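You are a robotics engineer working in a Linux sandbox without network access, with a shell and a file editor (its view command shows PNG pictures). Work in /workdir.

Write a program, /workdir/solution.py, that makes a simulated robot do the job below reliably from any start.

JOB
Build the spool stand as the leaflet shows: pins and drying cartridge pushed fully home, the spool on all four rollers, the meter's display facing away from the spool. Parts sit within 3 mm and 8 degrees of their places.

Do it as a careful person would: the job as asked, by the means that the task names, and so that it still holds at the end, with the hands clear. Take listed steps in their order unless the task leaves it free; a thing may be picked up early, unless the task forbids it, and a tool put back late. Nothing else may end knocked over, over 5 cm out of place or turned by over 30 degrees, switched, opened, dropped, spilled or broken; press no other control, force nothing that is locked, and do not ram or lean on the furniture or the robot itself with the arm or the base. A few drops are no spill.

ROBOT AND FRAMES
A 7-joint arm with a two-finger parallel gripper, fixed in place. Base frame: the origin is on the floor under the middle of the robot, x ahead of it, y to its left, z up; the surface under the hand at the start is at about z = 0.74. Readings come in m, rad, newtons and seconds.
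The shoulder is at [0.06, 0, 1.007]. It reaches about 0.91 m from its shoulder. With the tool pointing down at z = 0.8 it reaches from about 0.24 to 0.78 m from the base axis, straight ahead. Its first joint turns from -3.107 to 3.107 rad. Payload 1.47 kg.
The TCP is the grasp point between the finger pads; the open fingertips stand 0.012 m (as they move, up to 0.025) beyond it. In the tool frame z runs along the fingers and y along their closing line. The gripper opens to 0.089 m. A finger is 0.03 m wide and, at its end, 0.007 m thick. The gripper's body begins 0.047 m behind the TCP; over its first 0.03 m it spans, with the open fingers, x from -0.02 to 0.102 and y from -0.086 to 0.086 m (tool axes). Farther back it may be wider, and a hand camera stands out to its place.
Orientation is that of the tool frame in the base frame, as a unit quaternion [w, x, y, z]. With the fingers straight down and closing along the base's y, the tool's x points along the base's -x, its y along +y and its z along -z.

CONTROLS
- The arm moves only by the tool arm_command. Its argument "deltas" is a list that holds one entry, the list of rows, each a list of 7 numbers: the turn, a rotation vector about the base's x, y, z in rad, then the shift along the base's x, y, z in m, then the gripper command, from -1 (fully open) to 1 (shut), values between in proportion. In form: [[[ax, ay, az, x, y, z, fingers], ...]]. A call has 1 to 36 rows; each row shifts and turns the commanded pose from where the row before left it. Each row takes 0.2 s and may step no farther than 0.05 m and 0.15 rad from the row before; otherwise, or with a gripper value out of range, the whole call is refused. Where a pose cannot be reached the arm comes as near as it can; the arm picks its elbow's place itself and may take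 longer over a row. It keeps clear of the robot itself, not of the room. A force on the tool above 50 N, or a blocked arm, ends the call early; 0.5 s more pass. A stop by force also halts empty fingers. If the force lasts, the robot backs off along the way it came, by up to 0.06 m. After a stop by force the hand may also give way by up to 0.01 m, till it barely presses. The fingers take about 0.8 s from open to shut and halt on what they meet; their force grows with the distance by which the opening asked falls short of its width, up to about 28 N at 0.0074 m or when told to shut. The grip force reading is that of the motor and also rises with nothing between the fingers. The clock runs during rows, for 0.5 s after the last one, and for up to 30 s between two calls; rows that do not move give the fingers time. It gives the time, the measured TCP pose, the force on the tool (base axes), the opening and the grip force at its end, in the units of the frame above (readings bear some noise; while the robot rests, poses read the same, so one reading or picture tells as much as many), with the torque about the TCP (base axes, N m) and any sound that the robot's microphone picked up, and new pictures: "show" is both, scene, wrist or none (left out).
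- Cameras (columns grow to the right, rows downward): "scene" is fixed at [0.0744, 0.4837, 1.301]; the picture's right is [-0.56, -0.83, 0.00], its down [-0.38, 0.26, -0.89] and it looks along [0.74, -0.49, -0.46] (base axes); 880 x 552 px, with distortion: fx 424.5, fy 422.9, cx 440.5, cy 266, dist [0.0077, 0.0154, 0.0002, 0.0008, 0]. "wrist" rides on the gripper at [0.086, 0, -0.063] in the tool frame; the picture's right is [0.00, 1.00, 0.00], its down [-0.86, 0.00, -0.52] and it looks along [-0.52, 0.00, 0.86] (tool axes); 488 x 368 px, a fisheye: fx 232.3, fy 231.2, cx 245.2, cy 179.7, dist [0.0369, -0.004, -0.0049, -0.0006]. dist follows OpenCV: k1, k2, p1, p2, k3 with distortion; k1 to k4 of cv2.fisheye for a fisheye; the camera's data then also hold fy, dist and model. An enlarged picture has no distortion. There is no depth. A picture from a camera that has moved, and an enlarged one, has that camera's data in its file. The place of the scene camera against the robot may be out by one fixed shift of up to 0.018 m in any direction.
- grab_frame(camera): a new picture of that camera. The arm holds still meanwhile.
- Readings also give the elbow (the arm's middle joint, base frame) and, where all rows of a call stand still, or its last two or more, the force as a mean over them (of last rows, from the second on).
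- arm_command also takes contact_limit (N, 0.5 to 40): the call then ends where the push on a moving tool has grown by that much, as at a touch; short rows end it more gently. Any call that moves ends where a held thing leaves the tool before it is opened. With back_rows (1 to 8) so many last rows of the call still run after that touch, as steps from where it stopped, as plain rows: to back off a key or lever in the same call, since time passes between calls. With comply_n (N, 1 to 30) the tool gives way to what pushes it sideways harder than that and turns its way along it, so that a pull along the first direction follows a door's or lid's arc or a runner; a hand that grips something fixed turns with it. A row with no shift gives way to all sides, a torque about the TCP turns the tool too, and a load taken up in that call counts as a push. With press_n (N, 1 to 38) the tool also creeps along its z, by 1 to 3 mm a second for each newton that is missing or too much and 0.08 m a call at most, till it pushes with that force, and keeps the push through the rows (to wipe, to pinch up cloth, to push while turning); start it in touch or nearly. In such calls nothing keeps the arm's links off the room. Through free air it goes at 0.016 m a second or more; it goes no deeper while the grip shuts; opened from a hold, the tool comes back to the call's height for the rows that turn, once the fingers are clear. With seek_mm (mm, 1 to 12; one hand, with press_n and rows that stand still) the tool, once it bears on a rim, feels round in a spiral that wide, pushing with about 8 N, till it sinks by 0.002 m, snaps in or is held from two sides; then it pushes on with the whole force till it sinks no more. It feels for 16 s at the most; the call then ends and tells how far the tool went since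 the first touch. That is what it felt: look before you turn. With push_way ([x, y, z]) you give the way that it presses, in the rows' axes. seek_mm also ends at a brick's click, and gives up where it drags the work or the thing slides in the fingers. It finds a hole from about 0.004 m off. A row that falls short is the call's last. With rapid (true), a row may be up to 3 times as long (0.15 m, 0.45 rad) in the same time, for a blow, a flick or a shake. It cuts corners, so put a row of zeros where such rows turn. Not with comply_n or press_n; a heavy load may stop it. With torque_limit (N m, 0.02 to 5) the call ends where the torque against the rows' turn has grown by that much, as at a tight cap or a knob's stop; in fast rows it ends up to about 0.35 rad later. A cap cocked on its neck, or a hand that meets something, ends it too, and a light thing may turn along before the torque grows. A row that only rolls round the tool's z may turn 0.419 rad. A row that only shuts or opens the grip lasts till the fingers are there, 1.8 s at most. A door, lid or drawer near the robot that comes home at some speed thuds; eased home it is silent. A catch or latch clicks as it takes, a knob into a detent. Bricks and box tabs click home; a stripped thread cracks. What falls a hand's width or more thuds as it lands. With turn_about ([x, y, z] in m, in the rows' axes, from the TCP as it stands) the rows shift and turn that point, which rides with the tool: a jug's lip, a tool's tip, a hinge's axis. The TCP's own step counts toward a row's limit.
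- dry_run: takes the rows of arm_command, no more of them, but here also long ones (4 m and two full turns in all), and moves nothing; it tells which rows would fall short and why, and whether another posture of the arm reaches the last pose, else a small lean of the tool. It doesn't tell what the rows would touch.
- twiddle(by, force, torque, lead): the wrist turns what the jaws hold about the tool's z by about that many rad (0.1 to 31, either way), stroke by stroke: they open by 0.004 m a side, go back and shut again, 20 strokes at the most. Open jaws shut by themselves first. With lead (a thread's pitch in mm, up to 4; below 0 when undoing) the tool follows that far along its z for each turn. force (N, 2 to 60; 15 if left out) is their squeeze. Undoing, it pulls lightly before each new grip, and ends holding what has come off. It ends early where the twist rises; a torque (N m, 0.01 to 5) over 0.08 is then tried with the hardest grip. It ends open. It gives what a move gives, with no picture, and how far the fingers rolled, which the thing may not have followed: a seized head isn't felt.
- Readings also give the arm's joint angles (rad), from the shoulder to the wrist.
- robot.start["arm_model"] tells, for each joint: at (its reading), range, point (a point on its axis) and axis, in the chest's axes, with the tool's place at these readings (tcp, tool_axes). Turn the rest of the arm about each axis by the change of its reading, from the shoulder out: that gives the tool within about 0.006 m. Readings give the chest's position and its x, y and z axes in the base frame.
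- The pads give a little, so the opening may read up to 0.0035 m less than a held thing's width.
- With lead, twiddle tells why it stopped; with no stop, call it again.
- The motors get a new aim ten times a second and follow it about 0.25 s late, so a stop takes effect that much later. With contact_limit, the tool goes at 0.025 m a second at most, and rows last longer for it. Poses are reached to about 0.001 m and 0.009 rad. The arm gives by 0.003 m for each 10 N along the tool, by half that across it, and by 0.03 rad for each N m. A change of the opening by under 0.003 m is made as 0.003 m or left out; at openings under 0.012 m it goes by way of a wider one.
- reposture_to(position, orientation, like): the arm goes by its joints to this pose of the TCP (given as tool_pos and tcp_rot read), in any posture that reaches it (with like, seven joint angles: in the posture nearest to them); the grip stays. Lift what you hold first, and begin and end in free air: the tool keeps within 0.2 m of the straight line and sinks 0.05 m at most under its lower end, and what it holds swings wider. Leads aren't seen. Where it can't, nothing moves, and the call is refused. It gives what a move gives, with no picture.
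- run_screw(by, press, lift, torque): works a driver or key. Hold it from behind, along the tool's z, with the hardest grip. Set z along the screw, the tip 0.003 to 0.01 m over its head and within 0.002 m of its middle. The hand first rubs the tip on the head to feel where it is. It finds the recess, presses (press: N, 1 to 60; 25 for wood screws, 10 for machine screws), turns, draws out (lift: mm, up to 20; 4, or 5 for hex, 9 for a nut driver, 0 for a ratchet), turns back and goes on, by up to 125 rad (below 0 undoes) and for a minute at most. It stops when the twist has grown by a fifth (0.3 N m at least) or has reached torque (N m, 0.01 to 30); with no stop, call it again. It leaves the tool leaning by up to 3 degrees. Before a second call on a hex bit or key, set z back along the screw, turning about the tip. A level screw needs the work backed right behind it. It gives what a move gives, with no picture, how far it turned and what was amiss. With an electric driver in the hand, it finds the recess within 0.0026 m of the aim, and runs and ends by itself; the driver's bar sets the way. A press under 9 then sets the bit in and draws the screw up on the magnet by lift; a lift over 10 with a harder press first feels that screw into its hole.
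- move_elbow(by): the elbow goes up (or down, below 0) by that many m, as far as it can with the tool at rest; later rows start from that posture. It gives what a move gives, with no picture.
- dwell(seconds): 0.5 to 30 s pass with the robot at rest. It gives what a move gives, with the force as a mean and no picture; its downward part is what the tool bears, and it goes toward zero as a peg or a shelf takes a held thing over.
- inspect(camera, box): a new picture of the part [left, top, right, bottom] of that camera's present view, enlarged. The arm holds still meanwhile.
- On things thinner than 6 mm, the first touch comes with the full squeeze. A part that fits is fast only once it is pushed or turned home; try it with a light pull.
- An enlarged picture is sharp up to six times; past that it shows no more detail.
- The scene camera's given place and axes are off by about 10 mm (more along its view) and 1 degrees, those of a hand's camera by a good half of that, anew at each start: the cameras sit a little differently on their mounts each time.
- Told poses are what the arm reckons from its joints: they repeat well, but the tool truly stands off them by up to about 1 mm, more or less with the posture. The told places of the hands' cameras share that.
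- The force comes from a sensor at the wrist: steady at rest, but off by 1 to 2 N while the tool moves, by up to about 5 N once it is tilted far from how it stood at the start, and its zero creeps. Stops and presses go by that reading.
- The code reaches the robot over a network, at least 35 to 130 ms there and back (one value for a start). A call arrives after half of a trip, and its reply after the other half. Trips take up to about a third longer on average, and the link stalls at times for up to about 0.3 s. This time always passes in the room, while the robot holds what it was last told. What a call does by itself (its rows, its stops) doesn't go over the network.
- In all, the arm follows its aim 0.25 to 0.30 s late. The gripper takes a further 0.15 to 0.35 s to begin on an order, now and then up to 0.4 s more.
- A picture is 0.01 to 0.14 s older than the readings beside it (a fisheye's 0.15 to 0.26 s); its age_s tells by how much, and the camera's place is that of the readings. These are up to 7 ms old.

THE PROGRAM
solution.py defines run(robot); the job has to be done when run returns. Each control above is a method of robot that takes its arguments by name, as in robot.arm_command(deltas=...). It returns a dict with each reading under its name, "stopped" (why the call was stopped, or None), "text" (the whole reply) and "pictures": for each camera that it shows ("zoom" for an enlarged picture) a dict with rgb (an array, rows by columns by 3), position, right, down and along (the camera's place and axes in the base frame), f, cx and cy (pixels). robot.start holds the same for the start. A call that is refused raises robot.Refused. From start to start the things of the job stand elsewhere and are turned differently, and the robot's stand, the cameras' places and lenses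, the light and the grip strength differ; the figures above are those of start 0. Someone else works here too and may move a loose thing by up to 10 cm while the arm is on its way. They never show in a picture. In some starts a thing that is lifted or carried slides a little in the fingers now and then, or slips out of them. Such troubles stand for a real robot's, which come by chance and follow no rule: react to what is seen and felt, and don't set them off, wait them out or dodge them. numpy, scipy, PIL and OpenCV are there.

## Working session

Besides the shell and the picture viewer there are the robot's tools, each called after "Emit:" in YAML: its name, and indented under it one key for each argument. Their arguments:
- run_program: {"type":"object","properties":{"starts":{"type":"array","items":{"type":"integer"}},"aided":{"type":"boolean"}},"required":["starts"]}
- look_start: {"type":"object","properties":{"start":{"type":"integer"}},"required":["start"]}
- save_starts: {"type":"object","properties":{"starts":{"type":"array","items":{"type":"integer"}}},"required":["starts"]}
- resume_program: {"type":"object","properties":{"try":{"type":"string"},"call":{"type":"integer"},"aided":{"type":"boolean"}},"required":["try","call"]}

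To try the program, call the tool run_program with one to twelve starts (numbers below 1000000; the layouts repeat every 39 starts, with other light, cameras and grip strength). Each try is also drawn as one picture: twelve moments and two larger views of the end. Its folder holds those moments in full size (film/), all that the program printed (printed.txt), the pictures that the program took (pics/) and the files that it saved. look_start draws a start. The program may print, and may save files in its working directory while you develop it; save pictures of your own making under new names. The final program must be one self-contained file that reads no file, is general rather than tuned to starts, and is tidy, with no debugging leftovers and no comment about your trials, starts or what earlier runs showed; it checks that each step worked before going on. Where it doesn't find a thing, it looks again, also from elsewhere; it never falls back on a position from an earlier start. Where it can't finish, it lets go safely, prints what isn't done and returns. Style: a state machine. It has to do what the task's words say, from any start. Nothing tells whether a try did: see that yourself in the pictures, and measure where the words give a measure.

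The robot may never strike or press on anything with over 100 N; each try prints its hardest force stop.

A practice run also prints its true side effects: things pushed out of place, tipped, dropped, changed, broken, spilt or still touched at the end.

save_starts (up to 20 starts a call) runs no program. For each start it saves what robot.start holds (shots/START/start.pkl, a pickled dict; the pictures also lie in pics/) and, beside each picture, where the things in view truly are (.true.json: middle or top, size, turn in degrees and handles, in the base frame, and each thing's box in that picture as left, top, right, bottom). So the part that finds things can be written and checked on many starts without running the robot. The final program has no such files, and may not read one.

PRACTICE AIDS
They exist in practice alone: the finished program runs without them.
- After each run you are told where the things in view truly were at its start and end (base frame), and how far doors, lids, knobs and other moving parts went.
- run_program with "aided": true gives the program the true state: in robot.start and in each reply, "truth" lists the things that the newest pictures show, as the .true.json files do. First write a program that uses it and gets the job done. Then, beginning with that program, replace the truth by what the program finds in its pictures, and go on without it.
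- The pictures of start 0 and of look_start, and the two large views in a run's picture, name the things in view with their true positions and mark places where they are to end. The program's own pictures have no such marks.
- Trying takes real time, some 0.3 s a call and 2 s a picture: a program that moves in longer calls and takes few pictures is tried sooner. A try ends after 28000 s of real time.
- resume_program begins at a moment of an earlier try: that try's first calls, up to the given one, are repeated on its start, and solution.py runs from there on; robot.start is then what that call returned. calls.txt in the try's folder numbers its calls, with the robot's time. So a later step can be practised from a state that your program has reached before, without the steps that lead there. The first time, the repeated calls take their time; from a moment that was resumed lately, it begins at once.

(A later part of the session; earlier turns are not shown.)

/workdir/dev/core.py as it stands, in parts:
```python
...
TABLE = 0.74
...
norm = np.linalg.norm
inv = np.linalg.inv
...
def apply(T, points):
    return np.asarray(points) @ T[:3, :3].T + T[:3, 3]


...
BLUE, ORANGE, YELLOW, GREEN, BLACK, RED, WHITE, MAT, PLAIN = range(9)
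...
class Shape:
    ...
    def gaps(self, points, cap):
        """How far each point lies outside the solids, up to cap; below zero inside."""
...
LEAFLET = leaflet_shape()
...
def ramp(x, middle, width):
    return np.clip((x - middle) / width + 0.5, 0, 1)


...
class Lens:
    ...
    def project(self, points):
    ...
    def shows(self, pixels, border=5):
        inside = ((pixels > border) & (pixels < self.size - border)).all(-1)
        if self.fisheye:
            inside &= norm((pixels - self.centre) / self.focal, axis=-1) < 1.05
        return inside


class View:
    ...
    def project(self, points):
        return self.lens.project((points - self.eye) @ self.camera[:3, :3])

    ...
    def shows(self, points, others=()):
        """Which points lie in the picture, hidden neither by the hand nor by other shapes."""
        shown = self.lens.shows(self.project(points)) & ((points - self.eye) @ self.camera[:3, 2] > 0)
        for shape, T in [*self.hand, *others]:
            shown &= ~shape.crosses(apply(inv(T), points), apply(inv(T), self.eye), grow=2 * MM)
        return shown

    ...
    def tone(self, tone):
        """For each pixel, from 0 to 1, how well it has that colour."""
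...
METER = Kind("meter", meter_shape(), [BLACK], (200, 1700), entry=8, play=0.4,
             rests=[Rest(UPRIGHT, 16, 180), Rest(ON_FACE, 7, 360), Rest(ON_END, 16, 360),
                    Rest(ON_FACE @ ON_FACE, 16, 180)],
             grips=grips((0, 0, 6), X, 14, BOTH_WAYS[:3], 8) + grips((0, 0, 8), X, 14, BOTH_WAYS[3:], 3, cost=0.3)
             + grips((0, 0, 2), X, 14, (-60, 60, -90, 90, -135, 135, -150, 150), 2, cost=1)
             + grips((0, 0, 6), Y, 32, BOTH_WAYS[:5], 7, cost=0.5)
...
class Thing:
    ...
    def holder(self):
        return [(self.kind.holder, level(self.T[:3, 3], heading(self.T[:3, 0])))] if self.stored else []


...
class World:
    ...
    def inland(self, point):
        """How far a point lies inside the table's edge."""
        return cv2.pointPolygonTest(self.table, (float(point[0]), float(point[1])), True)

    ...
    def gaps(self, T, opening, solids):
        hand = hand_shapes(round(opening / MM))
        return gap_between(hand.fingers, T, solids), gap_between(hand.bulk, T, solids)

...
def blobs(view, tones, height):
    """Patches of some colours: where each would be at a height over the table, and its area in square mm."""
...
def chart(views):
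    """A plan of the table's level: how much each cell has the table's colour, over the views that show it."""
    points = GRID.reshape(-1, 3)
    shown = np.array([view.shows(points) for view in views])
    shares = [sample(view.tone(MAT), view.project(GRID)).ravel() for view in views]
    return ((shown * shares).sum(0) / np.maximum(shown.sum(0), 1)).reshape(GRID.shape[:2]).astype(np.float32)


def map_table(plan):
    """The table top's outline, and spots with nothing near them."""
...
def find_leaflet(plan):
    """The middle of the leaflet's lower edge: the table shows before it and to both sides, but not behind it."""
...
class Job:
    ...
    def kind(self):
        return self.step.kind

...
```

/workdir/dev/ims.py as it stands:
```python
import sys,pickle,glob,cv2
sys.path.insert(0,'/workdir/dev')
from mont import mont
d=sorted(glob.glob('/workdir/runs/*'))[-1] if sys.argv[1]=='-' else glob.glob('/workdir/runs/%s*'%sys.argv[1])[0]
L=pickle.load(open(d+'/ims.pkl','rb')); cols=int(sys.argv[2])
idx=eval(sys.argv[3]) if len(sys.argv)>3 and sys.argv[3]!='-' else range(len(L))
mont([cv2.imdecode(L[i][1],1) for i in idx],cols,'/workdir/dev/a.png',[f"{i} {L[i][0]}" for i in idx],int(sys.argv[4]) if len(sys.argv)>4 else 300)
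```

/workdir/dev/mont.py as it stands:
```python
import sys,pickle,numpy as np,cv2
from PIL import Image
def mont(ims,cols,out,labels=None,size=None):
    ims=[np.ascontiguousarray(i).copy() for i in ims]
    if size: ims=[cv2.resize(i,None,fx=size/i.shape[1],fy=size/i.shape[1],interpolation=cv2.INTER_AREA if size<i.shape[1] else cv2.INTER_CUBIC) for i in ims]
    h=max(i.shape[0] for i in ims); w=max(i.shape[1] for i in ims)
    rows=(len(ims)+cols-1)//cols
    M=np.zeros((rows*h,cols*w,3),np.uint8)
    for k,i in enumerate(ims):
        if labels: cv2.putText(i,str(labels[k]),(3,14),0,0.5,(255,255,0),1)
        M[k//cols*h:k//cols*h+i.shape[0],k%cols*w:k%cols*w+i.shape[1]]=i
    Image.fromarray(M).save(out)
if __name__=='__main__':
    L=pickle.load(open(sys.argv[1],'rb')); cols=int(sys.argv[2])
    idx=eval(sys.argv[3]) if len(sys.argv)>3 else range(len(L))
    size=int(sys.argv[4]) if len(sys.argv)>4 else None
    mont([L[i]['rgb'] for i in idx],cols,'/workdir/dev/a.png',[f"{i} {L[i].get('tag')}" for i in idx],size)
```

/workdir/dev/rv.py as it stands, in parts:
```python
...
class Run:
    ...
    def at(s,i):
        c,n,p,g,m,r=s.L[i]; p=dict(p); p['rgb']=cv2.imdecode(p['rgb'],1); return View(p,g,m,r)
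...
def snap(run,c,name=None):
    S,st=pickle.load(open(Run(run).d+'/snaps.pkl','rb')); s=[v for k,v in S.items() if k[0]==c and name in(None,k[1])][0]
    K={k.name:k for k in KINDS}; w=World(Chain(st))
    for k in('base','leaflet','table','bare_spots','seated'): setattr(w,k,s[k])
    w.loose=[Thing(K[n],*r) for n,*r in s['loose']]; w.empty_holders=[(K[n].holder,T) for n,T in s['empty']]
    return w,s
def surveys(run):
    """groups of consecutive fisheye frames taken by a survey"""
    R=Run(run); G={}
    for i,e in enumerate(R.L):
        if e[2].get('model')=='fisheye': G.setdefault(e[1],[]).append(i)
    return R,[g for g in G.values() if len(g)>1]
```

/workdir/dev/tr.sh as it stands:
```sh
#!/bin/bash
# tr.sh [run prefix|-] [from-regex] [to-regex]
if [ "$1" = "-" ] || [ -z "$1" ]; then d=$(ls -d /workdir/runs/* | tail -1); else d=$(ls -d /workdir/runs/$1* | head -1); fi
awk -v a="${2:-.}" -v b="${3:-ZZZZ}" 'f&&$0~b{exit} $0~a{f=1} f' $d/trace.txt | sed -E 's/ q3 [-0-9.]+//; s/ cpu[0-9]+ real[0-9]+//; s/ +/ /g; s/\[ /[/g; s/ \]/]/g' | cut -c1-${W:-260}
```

View /workdir/dev/a.png

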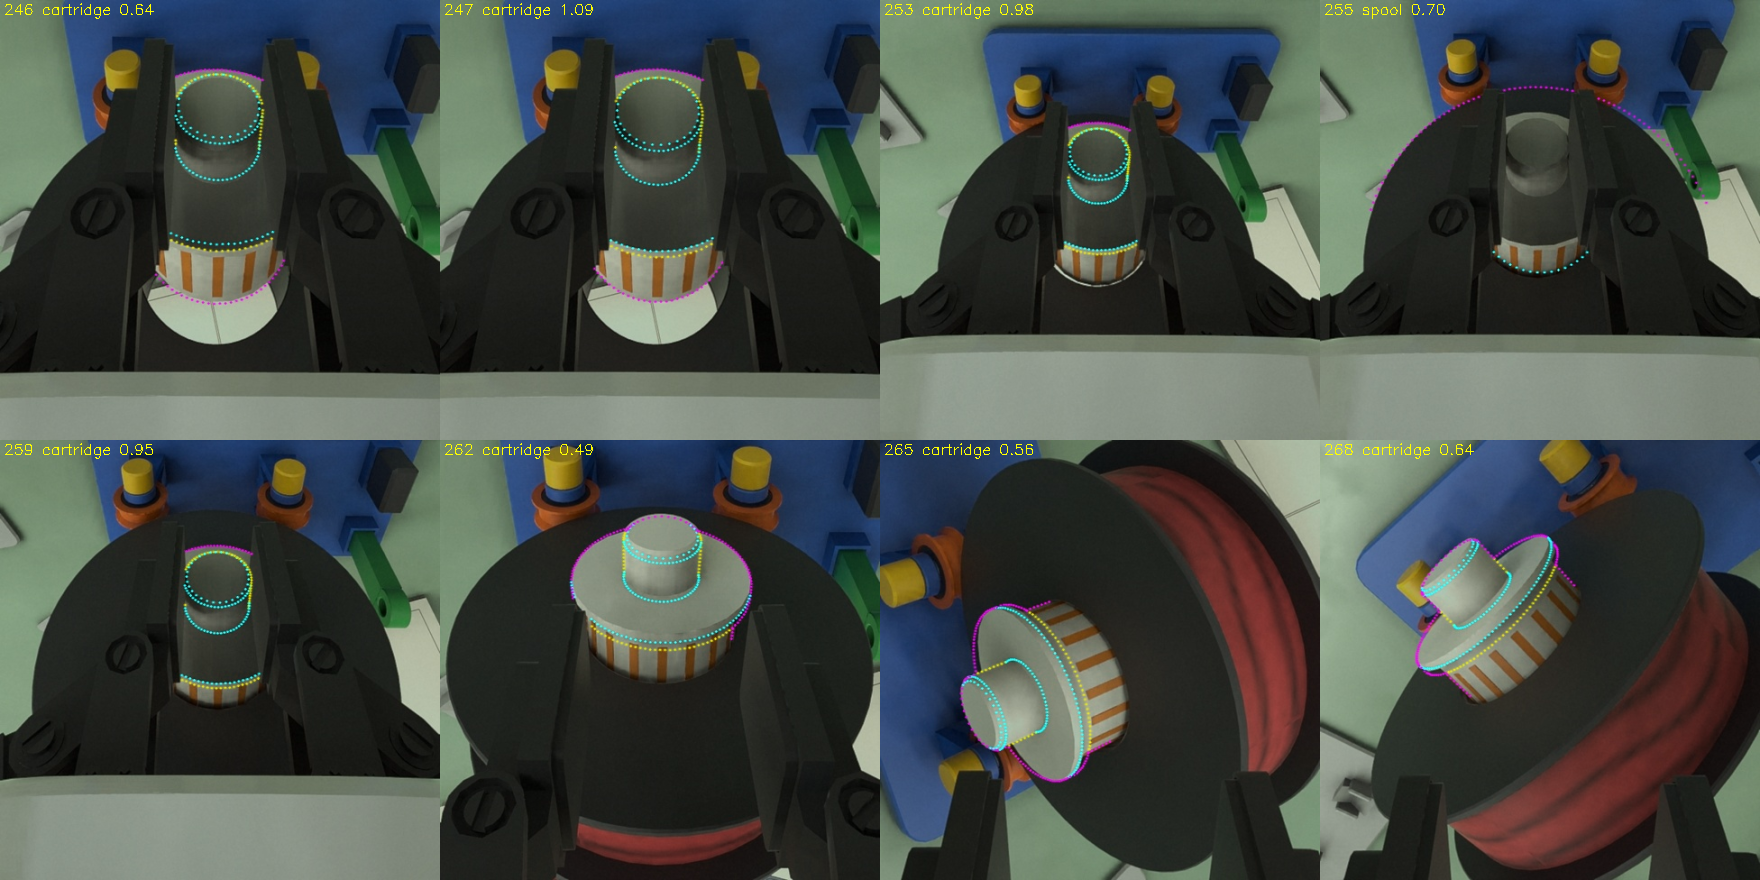

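```bash
cd /workdir && for r in runs/02[3479]*; do if grep -q "== slide_in cartridge" $r/trace.txt; then echo $r $(grep "== slide_in cartridge" $r/trace.txt | head -1 | sed 's/.*held//'); awk '/== slide_in cartridge/{f=1} /== choose/{f=0} f' $r/trace.txt | grep "^  c\|sight_fitted\|== press" | sed -E 's/ +/ /g' | awk '/^ c/{match($0,/F \[[^]]*\] w[0-9.]+/); printf "%s%s ", substr($0,RSTART+2,RLENGTH-2), /STOP/?"!":""} /fitted spool/{printf "(s %s) ", $NF} /fitted cart/{printf "(c %s) ", $NF} /press/{printf "\n   PRESS "}' | sed 's/, /,/g'; echo; fi; done
```

```text
runs/023_start2 [-33.4 -0. 18.6] [-179.9 -15. 179.7]
[-0.2,0.5,-0.4] w24.1 [-0.1,0.8,-0.5] w24.1 (s 1.44) [0.0,0.4,0.1] w24.1 (s 1.47) [0.5,-0.1,-0.7] w24.1 (s 1.43) [-0.3,0.3,-0.2] w35.7 [-0.3,0.4,0.1] w35.7 (s 1.46) (c 1.15) 
runs/023_start7 [-33.2 -0.1 18.7] [-169.8 -15.8 179.1]
[0.5,0.6,-0.2] w23.2 [0.4,0.5,-0.2] w23.2 (s 1.45) [0.8,0.6,-0.2] w23.2 (s 1.48) [1.4,-0.6,0.0] w23.2 (s 1.49) [0.8,0.7,0.4] w36.5 [0.5,0.7,-0.2] w36.5 (s 1.48) (c 1.13) 
   PRESS [0.6,0.7,-0.1] w54.5 (s 1.43) (c 1.13) 
runs/024_start32 [-33.3 0.1 18.9] [ 180. -15. -179.8]
[-0.1,0.1,-0.4] w23.9 [0.4,-0.5,0.1] w23.9 (s 1.45) [-0.3,-0.1,-0.2] w23.9 (s 1.42) [-0.5,-0.1,-0.4] w23.9 (s 1.42) [-0.4,-0.1,-0.5] w23.9 (s 1.43) [-0.2,-0.3,0.1] w35.6 [-0.7,0.2,0.1] w35.6 (s 1.47) (c 1.15) 
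   PRESS [-0.4,0.3,0.0] w54.7 [-0.2,0.1,-0.1] w54.7 [-0.4,-0.2,0.4] w54.7 [-0.5,-0.1,0.1] w54.7 [-0.4,-0.1,0.1] w54.7 [-0.2,-0.2,2.7] w46.8 [-0.7,-0.1,0.3] w53.6 [-0.3,0.1,0.0] w53.6 (s 1.45) (c 1.22) 
runs/027_start0 [-33.6 0. 18. ] [-179.9 -14.2 179.7]
[-0.4,0.3,-0.7] w23.6 [-1.0,0.8,-0.2] w23.6 (s 1.39) [-0.4,0.4,-0.9] w23.6 (s 1.47) [-0.5,0.5,-0.7] w23.6 (s 1.40) [-0.8,0.0,-1.1] w23.6 (s 1.32) [-0.5,0.4,-0.4] w35.5 [-0.3,0.5,-0.3] w35.5 (s 1.34) (c 1.14) 
   PRESS [-0.3,0.5,-0.3] w55.6 [-0.3,0.0,-0.8] w55.6 [-0.1,-0.1,-0.9] w55.6 [-0.2,0.1,-0.8] w55.6 [0.0,0.1,-0.7] w55.6 [-0.3,0.4,-0.7] w46.8 [-0.2,0.2,-0.6] w53.6 [-0.3,0.2,-0.9] w53.6 (s 1.46) (c 1.27) 
runs/027_start14 [-33.4 -0.1 19.3] [-179.8 -14.7 180. ]
[0.0,0.1,-1.4] w23.2 [-0.7,0.4,-1.4] w23.2 (s 1.42) [-2.3,0.8,0.1] w23.2 (s 0.74) [-1.8,0.8,-0.3] w23.2 (s 0.56) [-2.2,0.8,-0.1] w23.2 (s 0.38) [0.0,0.2,-0.8] w36.5 [-0.3,-0.1,-0.9] w36.5 (s 1.05) (c 1.15) 
   PRESS [-0.2,-0.1,-1.0] w56.4 [0.1,0.1,-0.4] w56.4 [0.5,-0.1,-0.5] w56.4 [0.5,-0.2,-0.4] w56.4 [0.4,-0.1,-0.3] w56.4 [0.0,0.3,0.4] w49.7 [-0.1,0.3,0.7] w49.7 [0.8,-0.5,2.6] w44.3 [0.8,-0.6,1.9] w51.3 [0.5,-0.4,-0.6] w51.3 (s 1.43) (c 0.97) 
runs/027_start5 [-37.5 -0. 22.2] [-180. -2.4 179.2]
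[0.4,-0.7,-0.6] w24.0 [0.6,0.8,0.3] w24.0 (s 1.21) [0.2,-0.9,-0.6] w24.0 (s 1.43) [0.1,-0.7,-0.4] w24.0 (s 1.38) [0.2,-0.1,-1.1] w24.0 (s 1.35) [0.3,-0.6,0.1] w36.0 [0.0,-0.6,-0.1] w36.0 (s 1.45) (c 1.18) 
   PRESS [0.1,-0.6,-0.1] w55.9 [0.2,-0.9,0.2] w55.9 [0.3,-0.6,0.2] w55.9 [0.1,-0.5,0.2] w55.9 [0.2,-0.5,0.0] w55.9 [0.1,-0.6,-0.1] w46.8 [0.3,-0.6,0.0] w53.6 [0.0,-0.5,-0.1] w53.6 (s 1.44) (c 1.23) 
runs/029_start0 [-35.1 0.1 20.4] [-179.9 -15.9 179.7]
[-0.5,0.0,-0.7] w23.6 [-0.2,0.0,-0.5] w23.6 (s 1.41) [-0.4,0.1,-0.5] w23.6 (s 1.44) [-0.2,0.0,-0.5] w23.6 (s 1.43) [-0.4,-0.5,-0.8] w23.6 (s 1.44) [-0.3,0.0,-0.2] w35.5 [-0.2,0.4,-0.4] w35.5 (s 1.42) (c 1.07) 
   PRESS [-0.2,0.4,-0.4] w56.4 [-0.3,-0.4,-0.6] w56.4 [-0.4,-0.1,-0.3] w56.4 [-0.1,0.1,-0.1] w56.4 [-0.3,0.0,-0.2] w56.4 [-0.3,0.1,-0.2] w49.6 [-0.3,0.0,-0.4] w49.6 [-0.6,0.1,-0.1] w46.8 [-0.2,0.1,-0.3] w53.6 [-0.2,-0.1,-0.3] w53.6 (s 1.30) (c 1.24) 
runs/029_start21 [-33.6 0.2 18.5] [ 179.8 -15.1 -179.4]
[0.1,-0.3,-0.8] w23.9 [0.5,-1.1,-0.8] w23.9 (s 1.43) [0.8,-2.4,0.6] w23.9 (s 0.63) [1.5,-1.4,0.7] w23.9 (s 0.67) [2.2,-0.9,0.3] w23.9 (s 0.69) [0.0,-0.2,-0.1] w35.6 [0.0,-0.2,-0.1] w35.6 (s 0.75) (c 1.06) 
   PRESS [0.2,-0.3,-0.2] w57.7 [0.2,-0.1,-0.3] w57.7 [0.3,-0.2,-0.2] w57.7 [0.5,-0.2,-0.2] w57.7 [0.3,-0.2,-0.4] w57.7 [0.0,0.2,0.4] w51.2 [1.5,0.0,-0.2] w51.2 [-0.2,-0.4,2.1] w46.8 [0.5,-0.3,-0.3] w53.6 [0.3,-0.3,-0.3] w53.6 (s 1.26) (c 1.19) 
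runs/029_start33 [-36.4 -0. 22.9] [-160. -3.8 179.4]
[-0.2,-0.7,-0.3] w24.0 [-1.1,-0.6,-1.0] w24.0 (s 1.44) [-2.2,-1.7,0.7] w24.0 (s 0.70) [-1.3,-1.1,-0.2] w24.0! (s 0.77) [-0.2,-0.3,-0.1] w36.0 [-0.2,-0.4,-0.1] w36.0 (s 1.21) (c 0.49) [0.1,-0.6,0.1] w36.0 (s 1.24) (c 0.56) [-0.1,-0.4,-0.1] w36.0 (s 1.04) (c 0.64) [0.1,-0.6,-0.1] w36.0 [-0.1,-0.2,0.1] w36.0 [-0.3,-0.3,0.1] w36.0 [0.0,-0.4,0.1] w36.0 [-0.1,-0.5,0.2] w36.0 [-0.2,-0.6,-0.2] w36.0 [-0.5,-0.5,-0.1] w36.0 [-0.4,-0.5,0.0] w36.0 
runs/029_start36 [-36.3 -0. 24.6] [-150. -7. 179.8]
[-1.0,0.1,-0.8] w23.6 [-1.7,0.4,-0.8] w23.6 (s 1.38) [-2.3,1.3,0.6] w23.6 (s 0.51) [-2.3,1.0,0.4] w23.6 (s 0.64) [-2.1,1.4,0.5] w23.6 (s 0.79) [-0.6,0.2,-0.1] w36.0 [-0.8,0.0,-0.2] w36.0 (s 0.99) (c 1.14) 
   PRESS [-0.8,0.2,-0.5] w58.8 [-0.9,-0.1,-0.2] w58.8 [-0.7,0.0,-0.1] w58.8 [-0.8,0.0,-0.1] w58.8 [-0.6,0.2,-0.4] w58.8 [-1.5,0.6,1.8] w52.0 [-2.0,0.2,2.7] w52.4 [-0.4,0.1,3.3] w46.4 [-0.7,0.1,-0.2] w53.6 [-0.8,-0.1,-0.3] w53.6 (s 1.22) (c 1.00) 
runs/029_start37 [-34.2 -0.1 19.8] [-169.9 -15.8 179.4]
[0.7,-0.1,-0.3] w23.5 [0.8,-0.5,-0.5] w23.5 (s 1.37) [0.8,-0.1,-0.5] w23.5 (s 1.44) [0.7,-0.2,-0.3] w23.5 (s 1.42) [0.9,-0.5,-0.4] w23.5 (s 1.44) [0.6,-0.1,0.2] w36.4 [0.5,0.0,0.0] w36.4 (s 1.41) (c 1.10) 
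   PRESS [0.6,-0.2,0.1] w55.8 [0.9,0.0,0.3] w55.8 [0.6,-0.1,0.0] w55.8 [0.4,-0.2,0.3] w55.8 [0.6,-0.2,0.3] w55.8 [0.5,-0.4,0.3] w46.9 [0.7,-0.3,0.3] w54.4 [0.8,-0.1,0.0] w54.4 (s 1.24) (c 1.20) 
```

```bash
cd /workdir && W=150 dev/tr.sh 029_start33 "== survey meter" "== carry meter" | grep -v "leaflet\|^ c[0-9]\|== draw\|== choose" | head -50; W=150 dev/tr.sh 029_start33 "== survey None" "== choose" | grep "meter\|display";  W=150 dev/tr.sh 029_start19 "== survey None" "== choose" | grep "meter\|display"; W=150 dev/tr.sh 029_start19 "== survey meter" "== choose" | grep "meter\|display"
```

```text
== survey meter c308
 #151 find_base base [476.8 494.5 740.4] [0. -0. -159.2] d [18.8 -8.1 0.4 -0.6 -0.1 48.5] m1.04 s0.72 c0.75 seen1.00 = 1.10
 #155 identify cartridge [121.1 417.8 776.] [-0. -0. 90.4] d [-0.4 -0.5 0. 0. -0. 41.7] m0.22 s0.28 c0.28 seen0.94 = 0.42
 settled True stored True others [(0.41, 28), (0.39, 28), (0.36, 36), (0.44, 35)]
 #156 identify cartridge [121.3 416.2 768.4] [-73.6 90. -77.6] d [1.3 0.9 0. -0. -0. -0.] m0.12 s0.12 c0.34 seen1.00 = 0.29
 settled True stored False others [(0.28, 28), (0.26, 35), (0.24, 23), (0.24, 22)]
 #157 identify meter [399.5 341.4 746.9] [90. 0. -129.8] d [-0.2 -0.3 -0.1 0. -0. -102.] m0.75 s0.72 c0.92 seen1.00 = 1.18
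 settled True stored False others [(1.27, 5), (0.84, 7), (0.79, 16), (0.88, 16)]
 #158 identify meter [398.2 340.4 744.4] [90.8 -0.9 -129.4] d [-1.3 -0.9 -2.4 -20.8 -2.4 -60.6] m0.93 s0.81 c0.94 seen1.00 = 1.28
 settled False stored False others [(1.17, 7), (0.83, 7), (0.78, 16), (0.87, 16)]
 display True 1.0 0.8628215506803215 0.81861293 [398.2 340.4 744.4] [90.8 -0.9 -129.4]
== survey meter c324
 #160 find_base base [476.5 494.5 740.4] [-0. -0. -158.7] d [19. -8.4 0.4 0. 0.1 -47.6] m1.03 s0.74 c0.76 seen1.00 = 1.12
 #164 identify cartridge [696.3 405.4 775.9] [-0. 0. 155.5] d [0. 0. -0.1 -0.1 -0.2 -8.] m0.95 s0.90 c0.36 seen1.00 = 1.08
 settled True stored True others [(1.07, 36), (1.09, 35), (1.09, 35), (0.76, 23)]
 #165 identify meter [398. 340.1 744.] [91. -0.9 -129.4] d [-1.5 -1.1 -2.9 -23.8 -3.8 -59.2] m0.92 s0.84 c0.93 seen1.00 = 1.31
 settled False stored False others [(1.12, 7), (0.81, 7), (0.74, 16), (0.83, 6)]
 #166 identify meter [398. 340.1 744.] [90.9 -0.9 -129.4] d [-1.5 -1. -2.9 -22.8 -1.2 78.2] m0.92 s0.84 c0.93 seen1.00 = 1.30
 settled False stored False others [(1.13, 7), (0.8, 7), (0.72, 16), (0.81, 6)]
 display True 1.0 0.8659667341997004 0.7884433 [398. 340.1 744.] [90.9 -0.9 -129.4]
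== survey meter c338
 #168 find_base base [476.5 496. 740.6] [-0. 0. -158.5] d [24.9 -8.1 0.6 0.4 -0. -43.8] m1.14 s0.76 c0.83 seen0.68 = 1.17
 #174 identify meter [399.1 341.1 747.] [90. 0. -129.9] d [0.1 -0.4 -0. 0. 0. 35.9] m1.18 s0.73 c0.92 seen1.00 = 1.19
 settled True stored False others [(1.29, 5), (0.81, 7), (0.86, 16), (0.74, 16)]
 #175 identify meter [399. 341.1 746.9] [90. 0. -129.9] d [0. -0.4 -0.1 0.1 0. 36.1] m1.19 s0.73 c0.92 seen1.00 = 1.19
 settled True stored False others [(1.29, 5), (0.81, 7), (0.86, 16), (0.75, 16)]
 display True 1.0 0.8565834009958708 0.76504314 [399. 341.1 746.9] [90. 0. -129.9]
== reach meter c357
 #177 refit meter [399.1 341.9 746.9] [90. 0. -130.] d [0.1 0.8 -0. 0. -0. -1.7] m1.29 s0.86 c0.70 seen1.00 = 1.21
== grasp meter c361
 #24 identify meter [388.9 144. 756.] [-117.1 90. -75.8] d [1.3 1.3 -0. -0. -0. 23.4] m0.44 s0.30 c1.00 seen1.00 = 0.80
 #25 identify meter [414.8 153.2 747.8] [180. 0. 135.5] d [1.6 -1.2 0.1 0. -0. -78.6] m0.20 s0.24 c0.36 seen1.00 = 0.42
 #24 identify meter [761.4 298. 755.9] [0. 0. 144.6] d [-0.1 0. -0.1 -0.1 -0. -59.2] m0.88 s0.77 c0.96 seen1.00 = 1.25
 display False 1.0 0.23250384971296637 1.0 [761.4 298. 755.9] [-0. -0. -35.4]
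 #26 identify meter [297.3 241.2 756.] [180. 0. 51.] d [-0.4 -0.5 0. -0. -0. -17.2] m0.44 s0.34 c0.98 seen1.00 = 0.83
 #27 identify meter [302.2 274.5 755.9] [-167.8 0.7 135.5] d [0.5 1.9 -2.2 -165.7 135.6 -72.4] m0.18 s0.30 c0.42 seen1.00 = 0.51
 #28 identify meter [621.5 310.7 747.] [90. 0. -50.6] d [-0. 0.1 0. -0. 0. 24.8] m0.33 s0.39 c0.29 seen1.00 = 0.53
 #29 identify meter [623.2 313.2 749.9] [-180. 0. 129.5] d [1.2 -2.5 -0.1 -0.1 0.1 26.5] m0.33 s0.34 c0.38 seen1.00 = 0.53
== survey meter c277
 #149 identify meter [761.5 298. 755.9] [0. 0. 144.6] d [-0.1 -0. -0.1 -0.1 0. 79.7] m0.84 s0.77 c0.95 seen1.00 = 1.25
 display False 1.0 0.2305567844091286 0.9995533 [761.5 298. 755.9] [-0. -0. -35.4]
 #151 identify meter [623. 311.5 756.] [102.3 90. 51.4] d [-0.1 0.3 0. 0.1 -0.1 89.2] m0.36 s0.42 c0.41 seen1.00 = 0.63
 #152 identify meter [620.9 313.8 751.2] [180. -0. 129.9] d [0.5 0.4 0.2 0.1 -0. -35.9] m0.29 s0.34 c0.31 seen1.00 = 0.50
```

```bash
cd /workdir && grep -h "  display" runs/*/trace.txt | awk '$2=="True"{printf "%.2f/%.2f ", $4,$5}' ; echo; grep -n "leaflet" runs/029_start33/trace.txt | head -1; grep -n "#[0-9]* " runs/029_start33/trace.txt | sed -n 9,12p | cut -c1-80;  python3 dev/ims.py 029_start33 3 "[10,11,12,157,158,175]" 490
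```

```text
1.00/0.00 1.00/0.00 1.00/0.00 0.16/0.00 1.00/0.00 0.16/0.00 0.16/0.00 0.17/0.00 0.16/0.00 0.52/1.00 0.51/0.19 0.49/1.00 0.47/0.16 0.58/0.24 0.50/0.22 0.58/0.15 0.51/1.00 0.86/0.82 0.87/0.79 0.86/0.77 0.52/0.33 0.49/1.00 0.49/0.18 0.59/0.22 
27:   leaflet [690. 550. 740.] [  0.   0. -40.]
19:   #8 calibrate base [498.2 512.6 739.9] [  -0.1   -0.1 -159.2] d [ 0.6  0.3 
26:   #9 find_base base [497.6 516.4 740.5] [   0.     0.  -159.5] d [10.4 -2.7 
30:   #13 identify spool [336.2 693.3 827.2] [ -0.    0.  151.8] d [-0.2  3.2 -0
34:   #14 identify cartridge [696.7 405.2 775.9] [  0.    0.  155.6] d [  0.2   
```

View /workdir/dev/a.png

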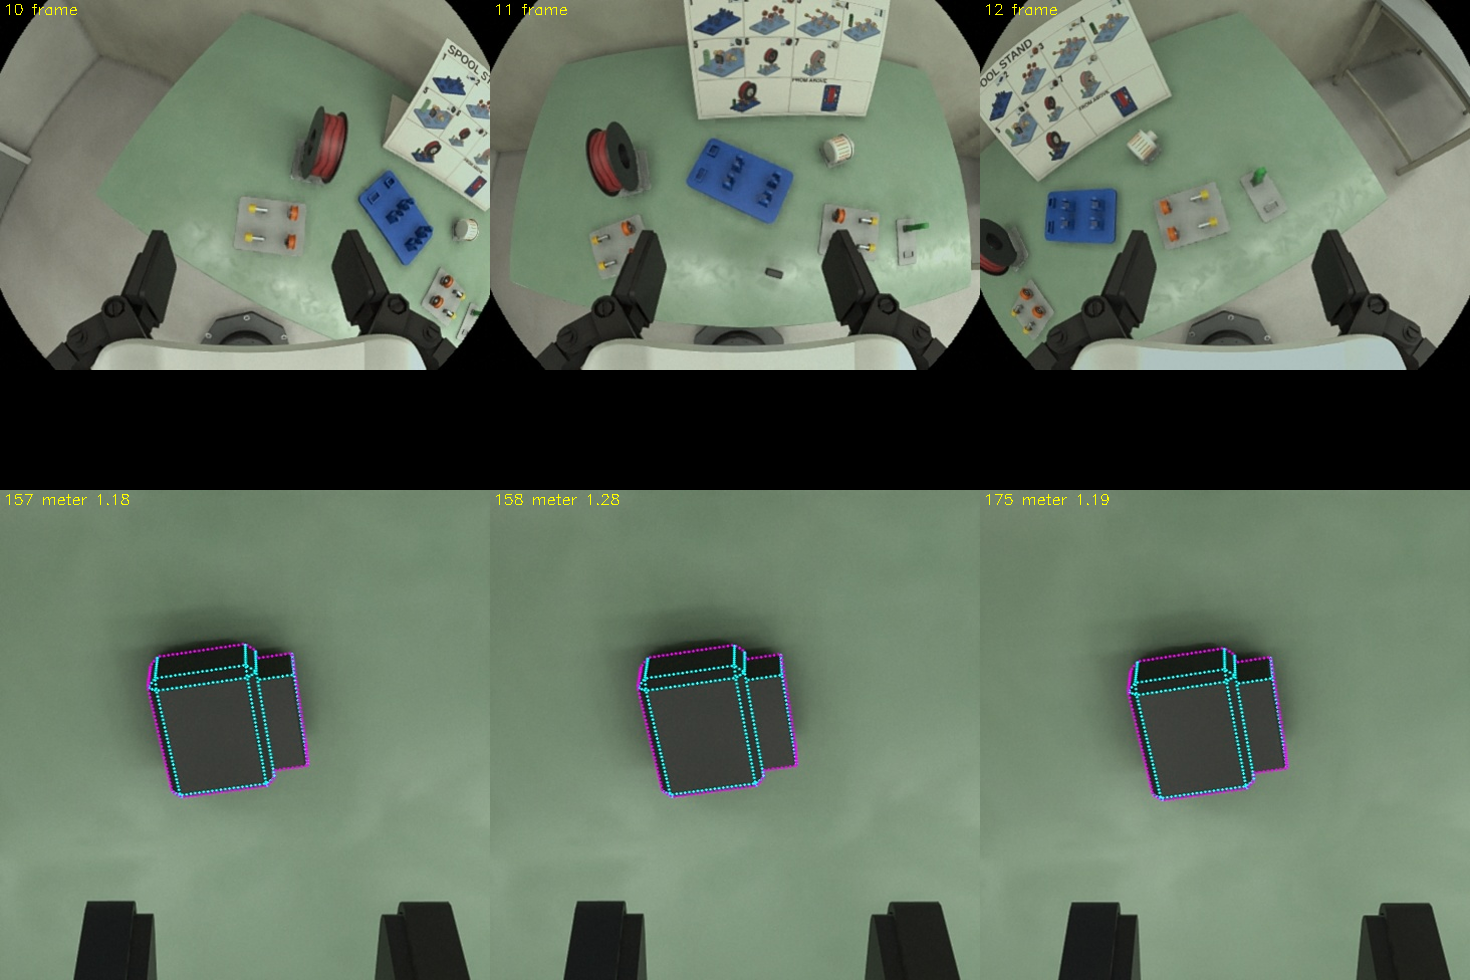

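```bash
cd /workdir/dev && cat > t20.py <<'EOF'
from rv import *
import re
# meter blobs in every saved survey frame, against the truth at the start
import json
def truth(k):
    for f in sorted(glob.glob(f'/workdir/shots/{k%39}/pics/*.true.json')):
        for t in json.load(open(f))['things']:
            if t['name']=='damp meter': return np.array(t['centre'])
for d in sorted(glob.glob('/workdir/runs/02[3-9]*')):
    run=d.split('/')[-1]
    try: R,G=surveys(run)
    except Exception as e: continue
    p=truth(int(run.split('start')[1])); out=[]
    if p is None or not G: continue
    for i in G[0]:
        v=R.at(i)
        if not v.shows(p[None])[0]: out.append('hid'); continue
        v.tone(BLACK); h,s,val=v.maps['hsv']; u=np.round(v.project(p)).astype(int)
        w=val[u[1]-3:u[1]+4,u[0]-3:u[0]+4]; j=np.argsort(w.ravel())[:15]
        b=[(round(norm((q-p)[:2])*1e3),round(a)) for q,a in blobs(v,[BLACK],16) if norm((q-p)[:2])<.03]
        out.append('v%.2f c%.3f bg%.2f %s'%(w.ravel()[j].mean(),(s*val)[u[1]-3:u[1]+4,u[0]-3:u[0]+4].ravel()[j].mean(),np.median(val[u[1]-20:u[1]+20,u[0]-20:u[0]+20]),b))
    print(run,' | '.join(out))
EOF
python3 t20.py
```

```text
023_start2 hid | v0.20 c0.026 bg0.59 [(4, 256)] | v0.26 c0.023 bg0.57 [(2, 331)]
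023_start7 v0.17 c0.032 bg0.53 [(6, 809)] | v0.17 c0.027 bg0.50 [(5, 523)] | v0.18 c0.026 bg0.49 [(1, 599)]
024_start0 v0.19 c0.049 bg0.60 [(7, 621)] | v0.20 c0.032 bg0.58 [(5, 607)] | v0.20 c0.023 bg0.55 [(5, 557)]
024_start14 v0.10 c0.023 bg0.60 [(1, 1017)] | v0.12 c0.023 bg0.56 [(2, 563)] | v0.24 c0.028 bg0.52 [(2, 404)]
024_start32 hid | v0.24 c0.028 bg0.54 [(3, 359)] | hid
024_start5 hid | v0.10 c0.022 bg0.61 [(5, 791)] | v0.17 c0.026 bg0.54 [(3, 480)]
025_start0 v0.19 c0.051 bg0.60 [(6, 561)] | v0.20 c0.033 bg0.58 [(6, 582)] | v0.20 c0.026 bg0.55 [(4, 623)]
026_start39 v0.19 c0.046 bg0.61 [(8, 520)] | v0.23 c0.044 bg0.58 [(11, 325), (12, 138)] | v0.21 c0.026 bg0.55 [(3, 528)]
027_start0 v0.18 c0.048 bg0.60 [(7, 622)] | v0.20 c0.038 bg0.58 [(4, 579)] | v0.19 c0.023 bg0.55 [(4, 555)]
027_start14 v0.10 c0.024 bg0.60 [(1, 977)] | v0.11 c0.025 bg0.55 [(2, 555)] | v0.25 c0.029 bg0.52 [(1, 372)]
027_start22 v0.28 c0.030 bg0.60 [(13, 253)] | v0.22 c0.026 bg0.53 [(6, 821)] | v0.20 c0.023 bg0.47 [(5, 578)]
027_start5 hid | v0.10 c0.021 bg0.61 [(4, 797)] | v0.17 c0.028 bg0.54 [(4, 475)]
028_start19 v0.20 c0.035 bg0.65 [(8, 478)] | v0.24 c0.036 bg0.58 [(7, 422)] | v0.24 c0.042 bg0.54 [(6, 376)]
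028_start21 hid | v0.12 c0.025 bg0.71 [(5, 651)] | v0.18 c0.036 bg0.60 [(5, 246)]
028_start22 v0.32 c0.036 bg0.59 [(14, 216)] | v0.23 c0.034 bg0.53 [(6, 815)] | v0.19 c0.024 bg0.48 [(4, 589)]
028_start33 hid | v0.30 c0.030 bg0.64 [(15, 45)] | hid
028_start36 v0.17 c0.030 bg0.62 [(13, 300)] | v0.24 c0.032 bg0.60 [(14, 212)] | v0.23 c0.027 bg0.52 [(4, 373)]
028_start37 hid | v0.24 c0.044 bg0.61 [(7, 463)] | v0.21 c0.041 bg0.55 [(9, 367), (7, 100)]
029_start0 v0.19 c0.049 bg0.60 [(7, 595)] | v0.21 c0.038 bg0.58 [(5, 586)] | v0.19 c0.026 bg0.55 [(4, 592)]
029_start19 v0.16 c0.037 bg0.65 [(9, 414)] | v0.21 c0.032 bg0.58 [(7, 429)] | v0.23 c0.038 bg0.53 [(6, 410)]
029_start21 hid | v0.13 c0.027 bg0.71 [(8, 659)] | v0.17 c0.034 bg0.60 [(5, 237)]
029_start33 hid | v0.29 c0.031 bg0.64 [(13, 53)] | hid
029_start36 v0.16 c0.031 bg0.62 [(14, 308)] | v0.22 c0.031 bg0.60 [(14, 227)] | v0.23 c0.029 bg0.52 [(3, 397)]
029_start37 hid | v0.24 c0.053 bg0.62 [(7, 478)] | v0.20 c0.029 bg0.55 [(7, 390), (10, 60)]
```

```bash
cd /workdir/dev && cat > t20.py <<'EOF'
from rv import *
import json,core
def truth(k):
    for f in sorted(glob.glob(f'/workdir/shots/{k%39}/pics/*.true.json')):
        for t in json.load(open(f))['things']:
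            if t['name']=='damp meter': return np.array(t['centre'])
for d in sorted(glob.glob('/workdir/runs/02[7-9]*')):
    run=d.split('/')[-1]
    try: R,G=surveys(run); S,st=pickle.load(open(d+'/snaps.pkl','rb'))
    except Exception as e: continue
    p=truth(int(run.split('start')[1])); c=min(c for c,n in S if n=='choose'); w,s=snap(run,c,'choose')
    V=[R.at(i) for i in G[0]]; pl=chart(V); w.table,_=map_table(pl); w.leaflet=find_leaflet(pl)
    parts=[(t.kind.shape,t.T) for t in w.loose if t.kind is not METER]+[(LEAFLET,w.leaflet)]; out=[]
    for th in(.28,.36,.42):
        sp=[]
        for v in V:
            v.tone(BLACK); h,s,val=v.maps['hsv']; v.maps[BLACK]=(ramp(-val,-th,.1)*ramp(-s*val,-.06,.03)).astype(np.float32)
            sp+=[(q,a) for q,a in blobs(v,[BLACK],16) if 200<a<1700 and w.inland(q)>-.02 and v.shows(q[None],parts)[0]]
        tr=[round(a) for q,a in sp if norm((q-p)[:2])<.025]; fa=[(q,a) for q,a in sp if norm((q-p)[:2])>=.025]
        hol=[(q,a) for q,a in fa if any(sh.gaps(apply(inv(T),[q*[1,1,0]+Z*(TABLE+.002)]),.02)[0]<.008 for t in w.loose for sh,T in t.holder())]
        out.append(f"{tr} F{len(fa)} edge{sum(w.inland(q)<.01 for q,a in fa)} hol{len(hol)}")
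    print(run,' | '.join(out))
EOF
python3 t20.py
```

```text
027_start0 [622, 579, 555] F1 edge0 hol1 | [882, 875, 729] F2 edge0 hol2 | [960, 902, 734] F4 edge0 hol4
027_start14 [977, 555, 372] F1 edge1 hol0 | [1130, 776, 468] F4 edge1 hol3 | [1150, 796, 496] F4 edge0 hol4
027_start22 [821, 578] F1 edge0 hol1 | [1181, 729] F3 edge1 hol2 | [1416, 1114] F5 edge0 hol5
027_start5 [797, 475] F0 edge0 hol0 | [920, 570] F0 edge0 hol0 | [979, 584] F2 edge1 hol1
028_start19 [478, 422, 376] F2 edge1 hol1 | [651, 545, 523] F5 edge1 hol4 | [678, 565, 553] F4 edge1 hol3
028_start21 [651, 246] F3 edge1 hol2 | [773, 554] F5 edge1 hol3 | [936, 593] F8 edge1 hol6
028_start22 [815, 589] F1 edge0 hol1 | [1215, 742] F3 edge0 hol3 | [1473, 1093] F5 edge1 hol4
028_start33 [] F1 edge1 hol0 | [428] F5 edge0 hol2 | [481] F7 edge0 hol2
028_start36 [300, 212, 373] F0 edge0 hol0 | [547, 469, 518] F5 edge0 hol2 | [665, 555, 584] F11 edge2 hol6
028_start37 [463, 367] F1 edge0 hol1 | [651, 701] F2 edge1 hol1 | [674, 701] F4 edge1 hol3
029_start0 [595, 586, 592] F1 edge0 hol1 | [891, 891, 714] F3 edge0 hol3 | [968, 904, 725] F7 edge1 hol6
029_start19 [414, 429, 410] F2 edge1 hol1 | [615, 538, 567] F4 edge0 hol4 | [642, 579, 585] F3 edge0 hol3
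029_start21 [659, 237] F3 edge1 hol2 | [779, 557] F4 edge1 hol3 | [949, 601] F6 edge0 hol5
029_start33 [] F1 edge1 hol0 | [435] F5 edge0 hol5 | [492] F6 edge0 hol6
029_start36 [308, 227, 397] F1 edge0 hol1 | [547, 469, 546] F5 edge0 hol2 | [663, 582, 605] F11 edge2 hol6
029_start37 [478, 390] F0 edge0 hol0 | [622, 677] F1 edge1 hol0 | [659, 693] F2 edge1 hol1
```

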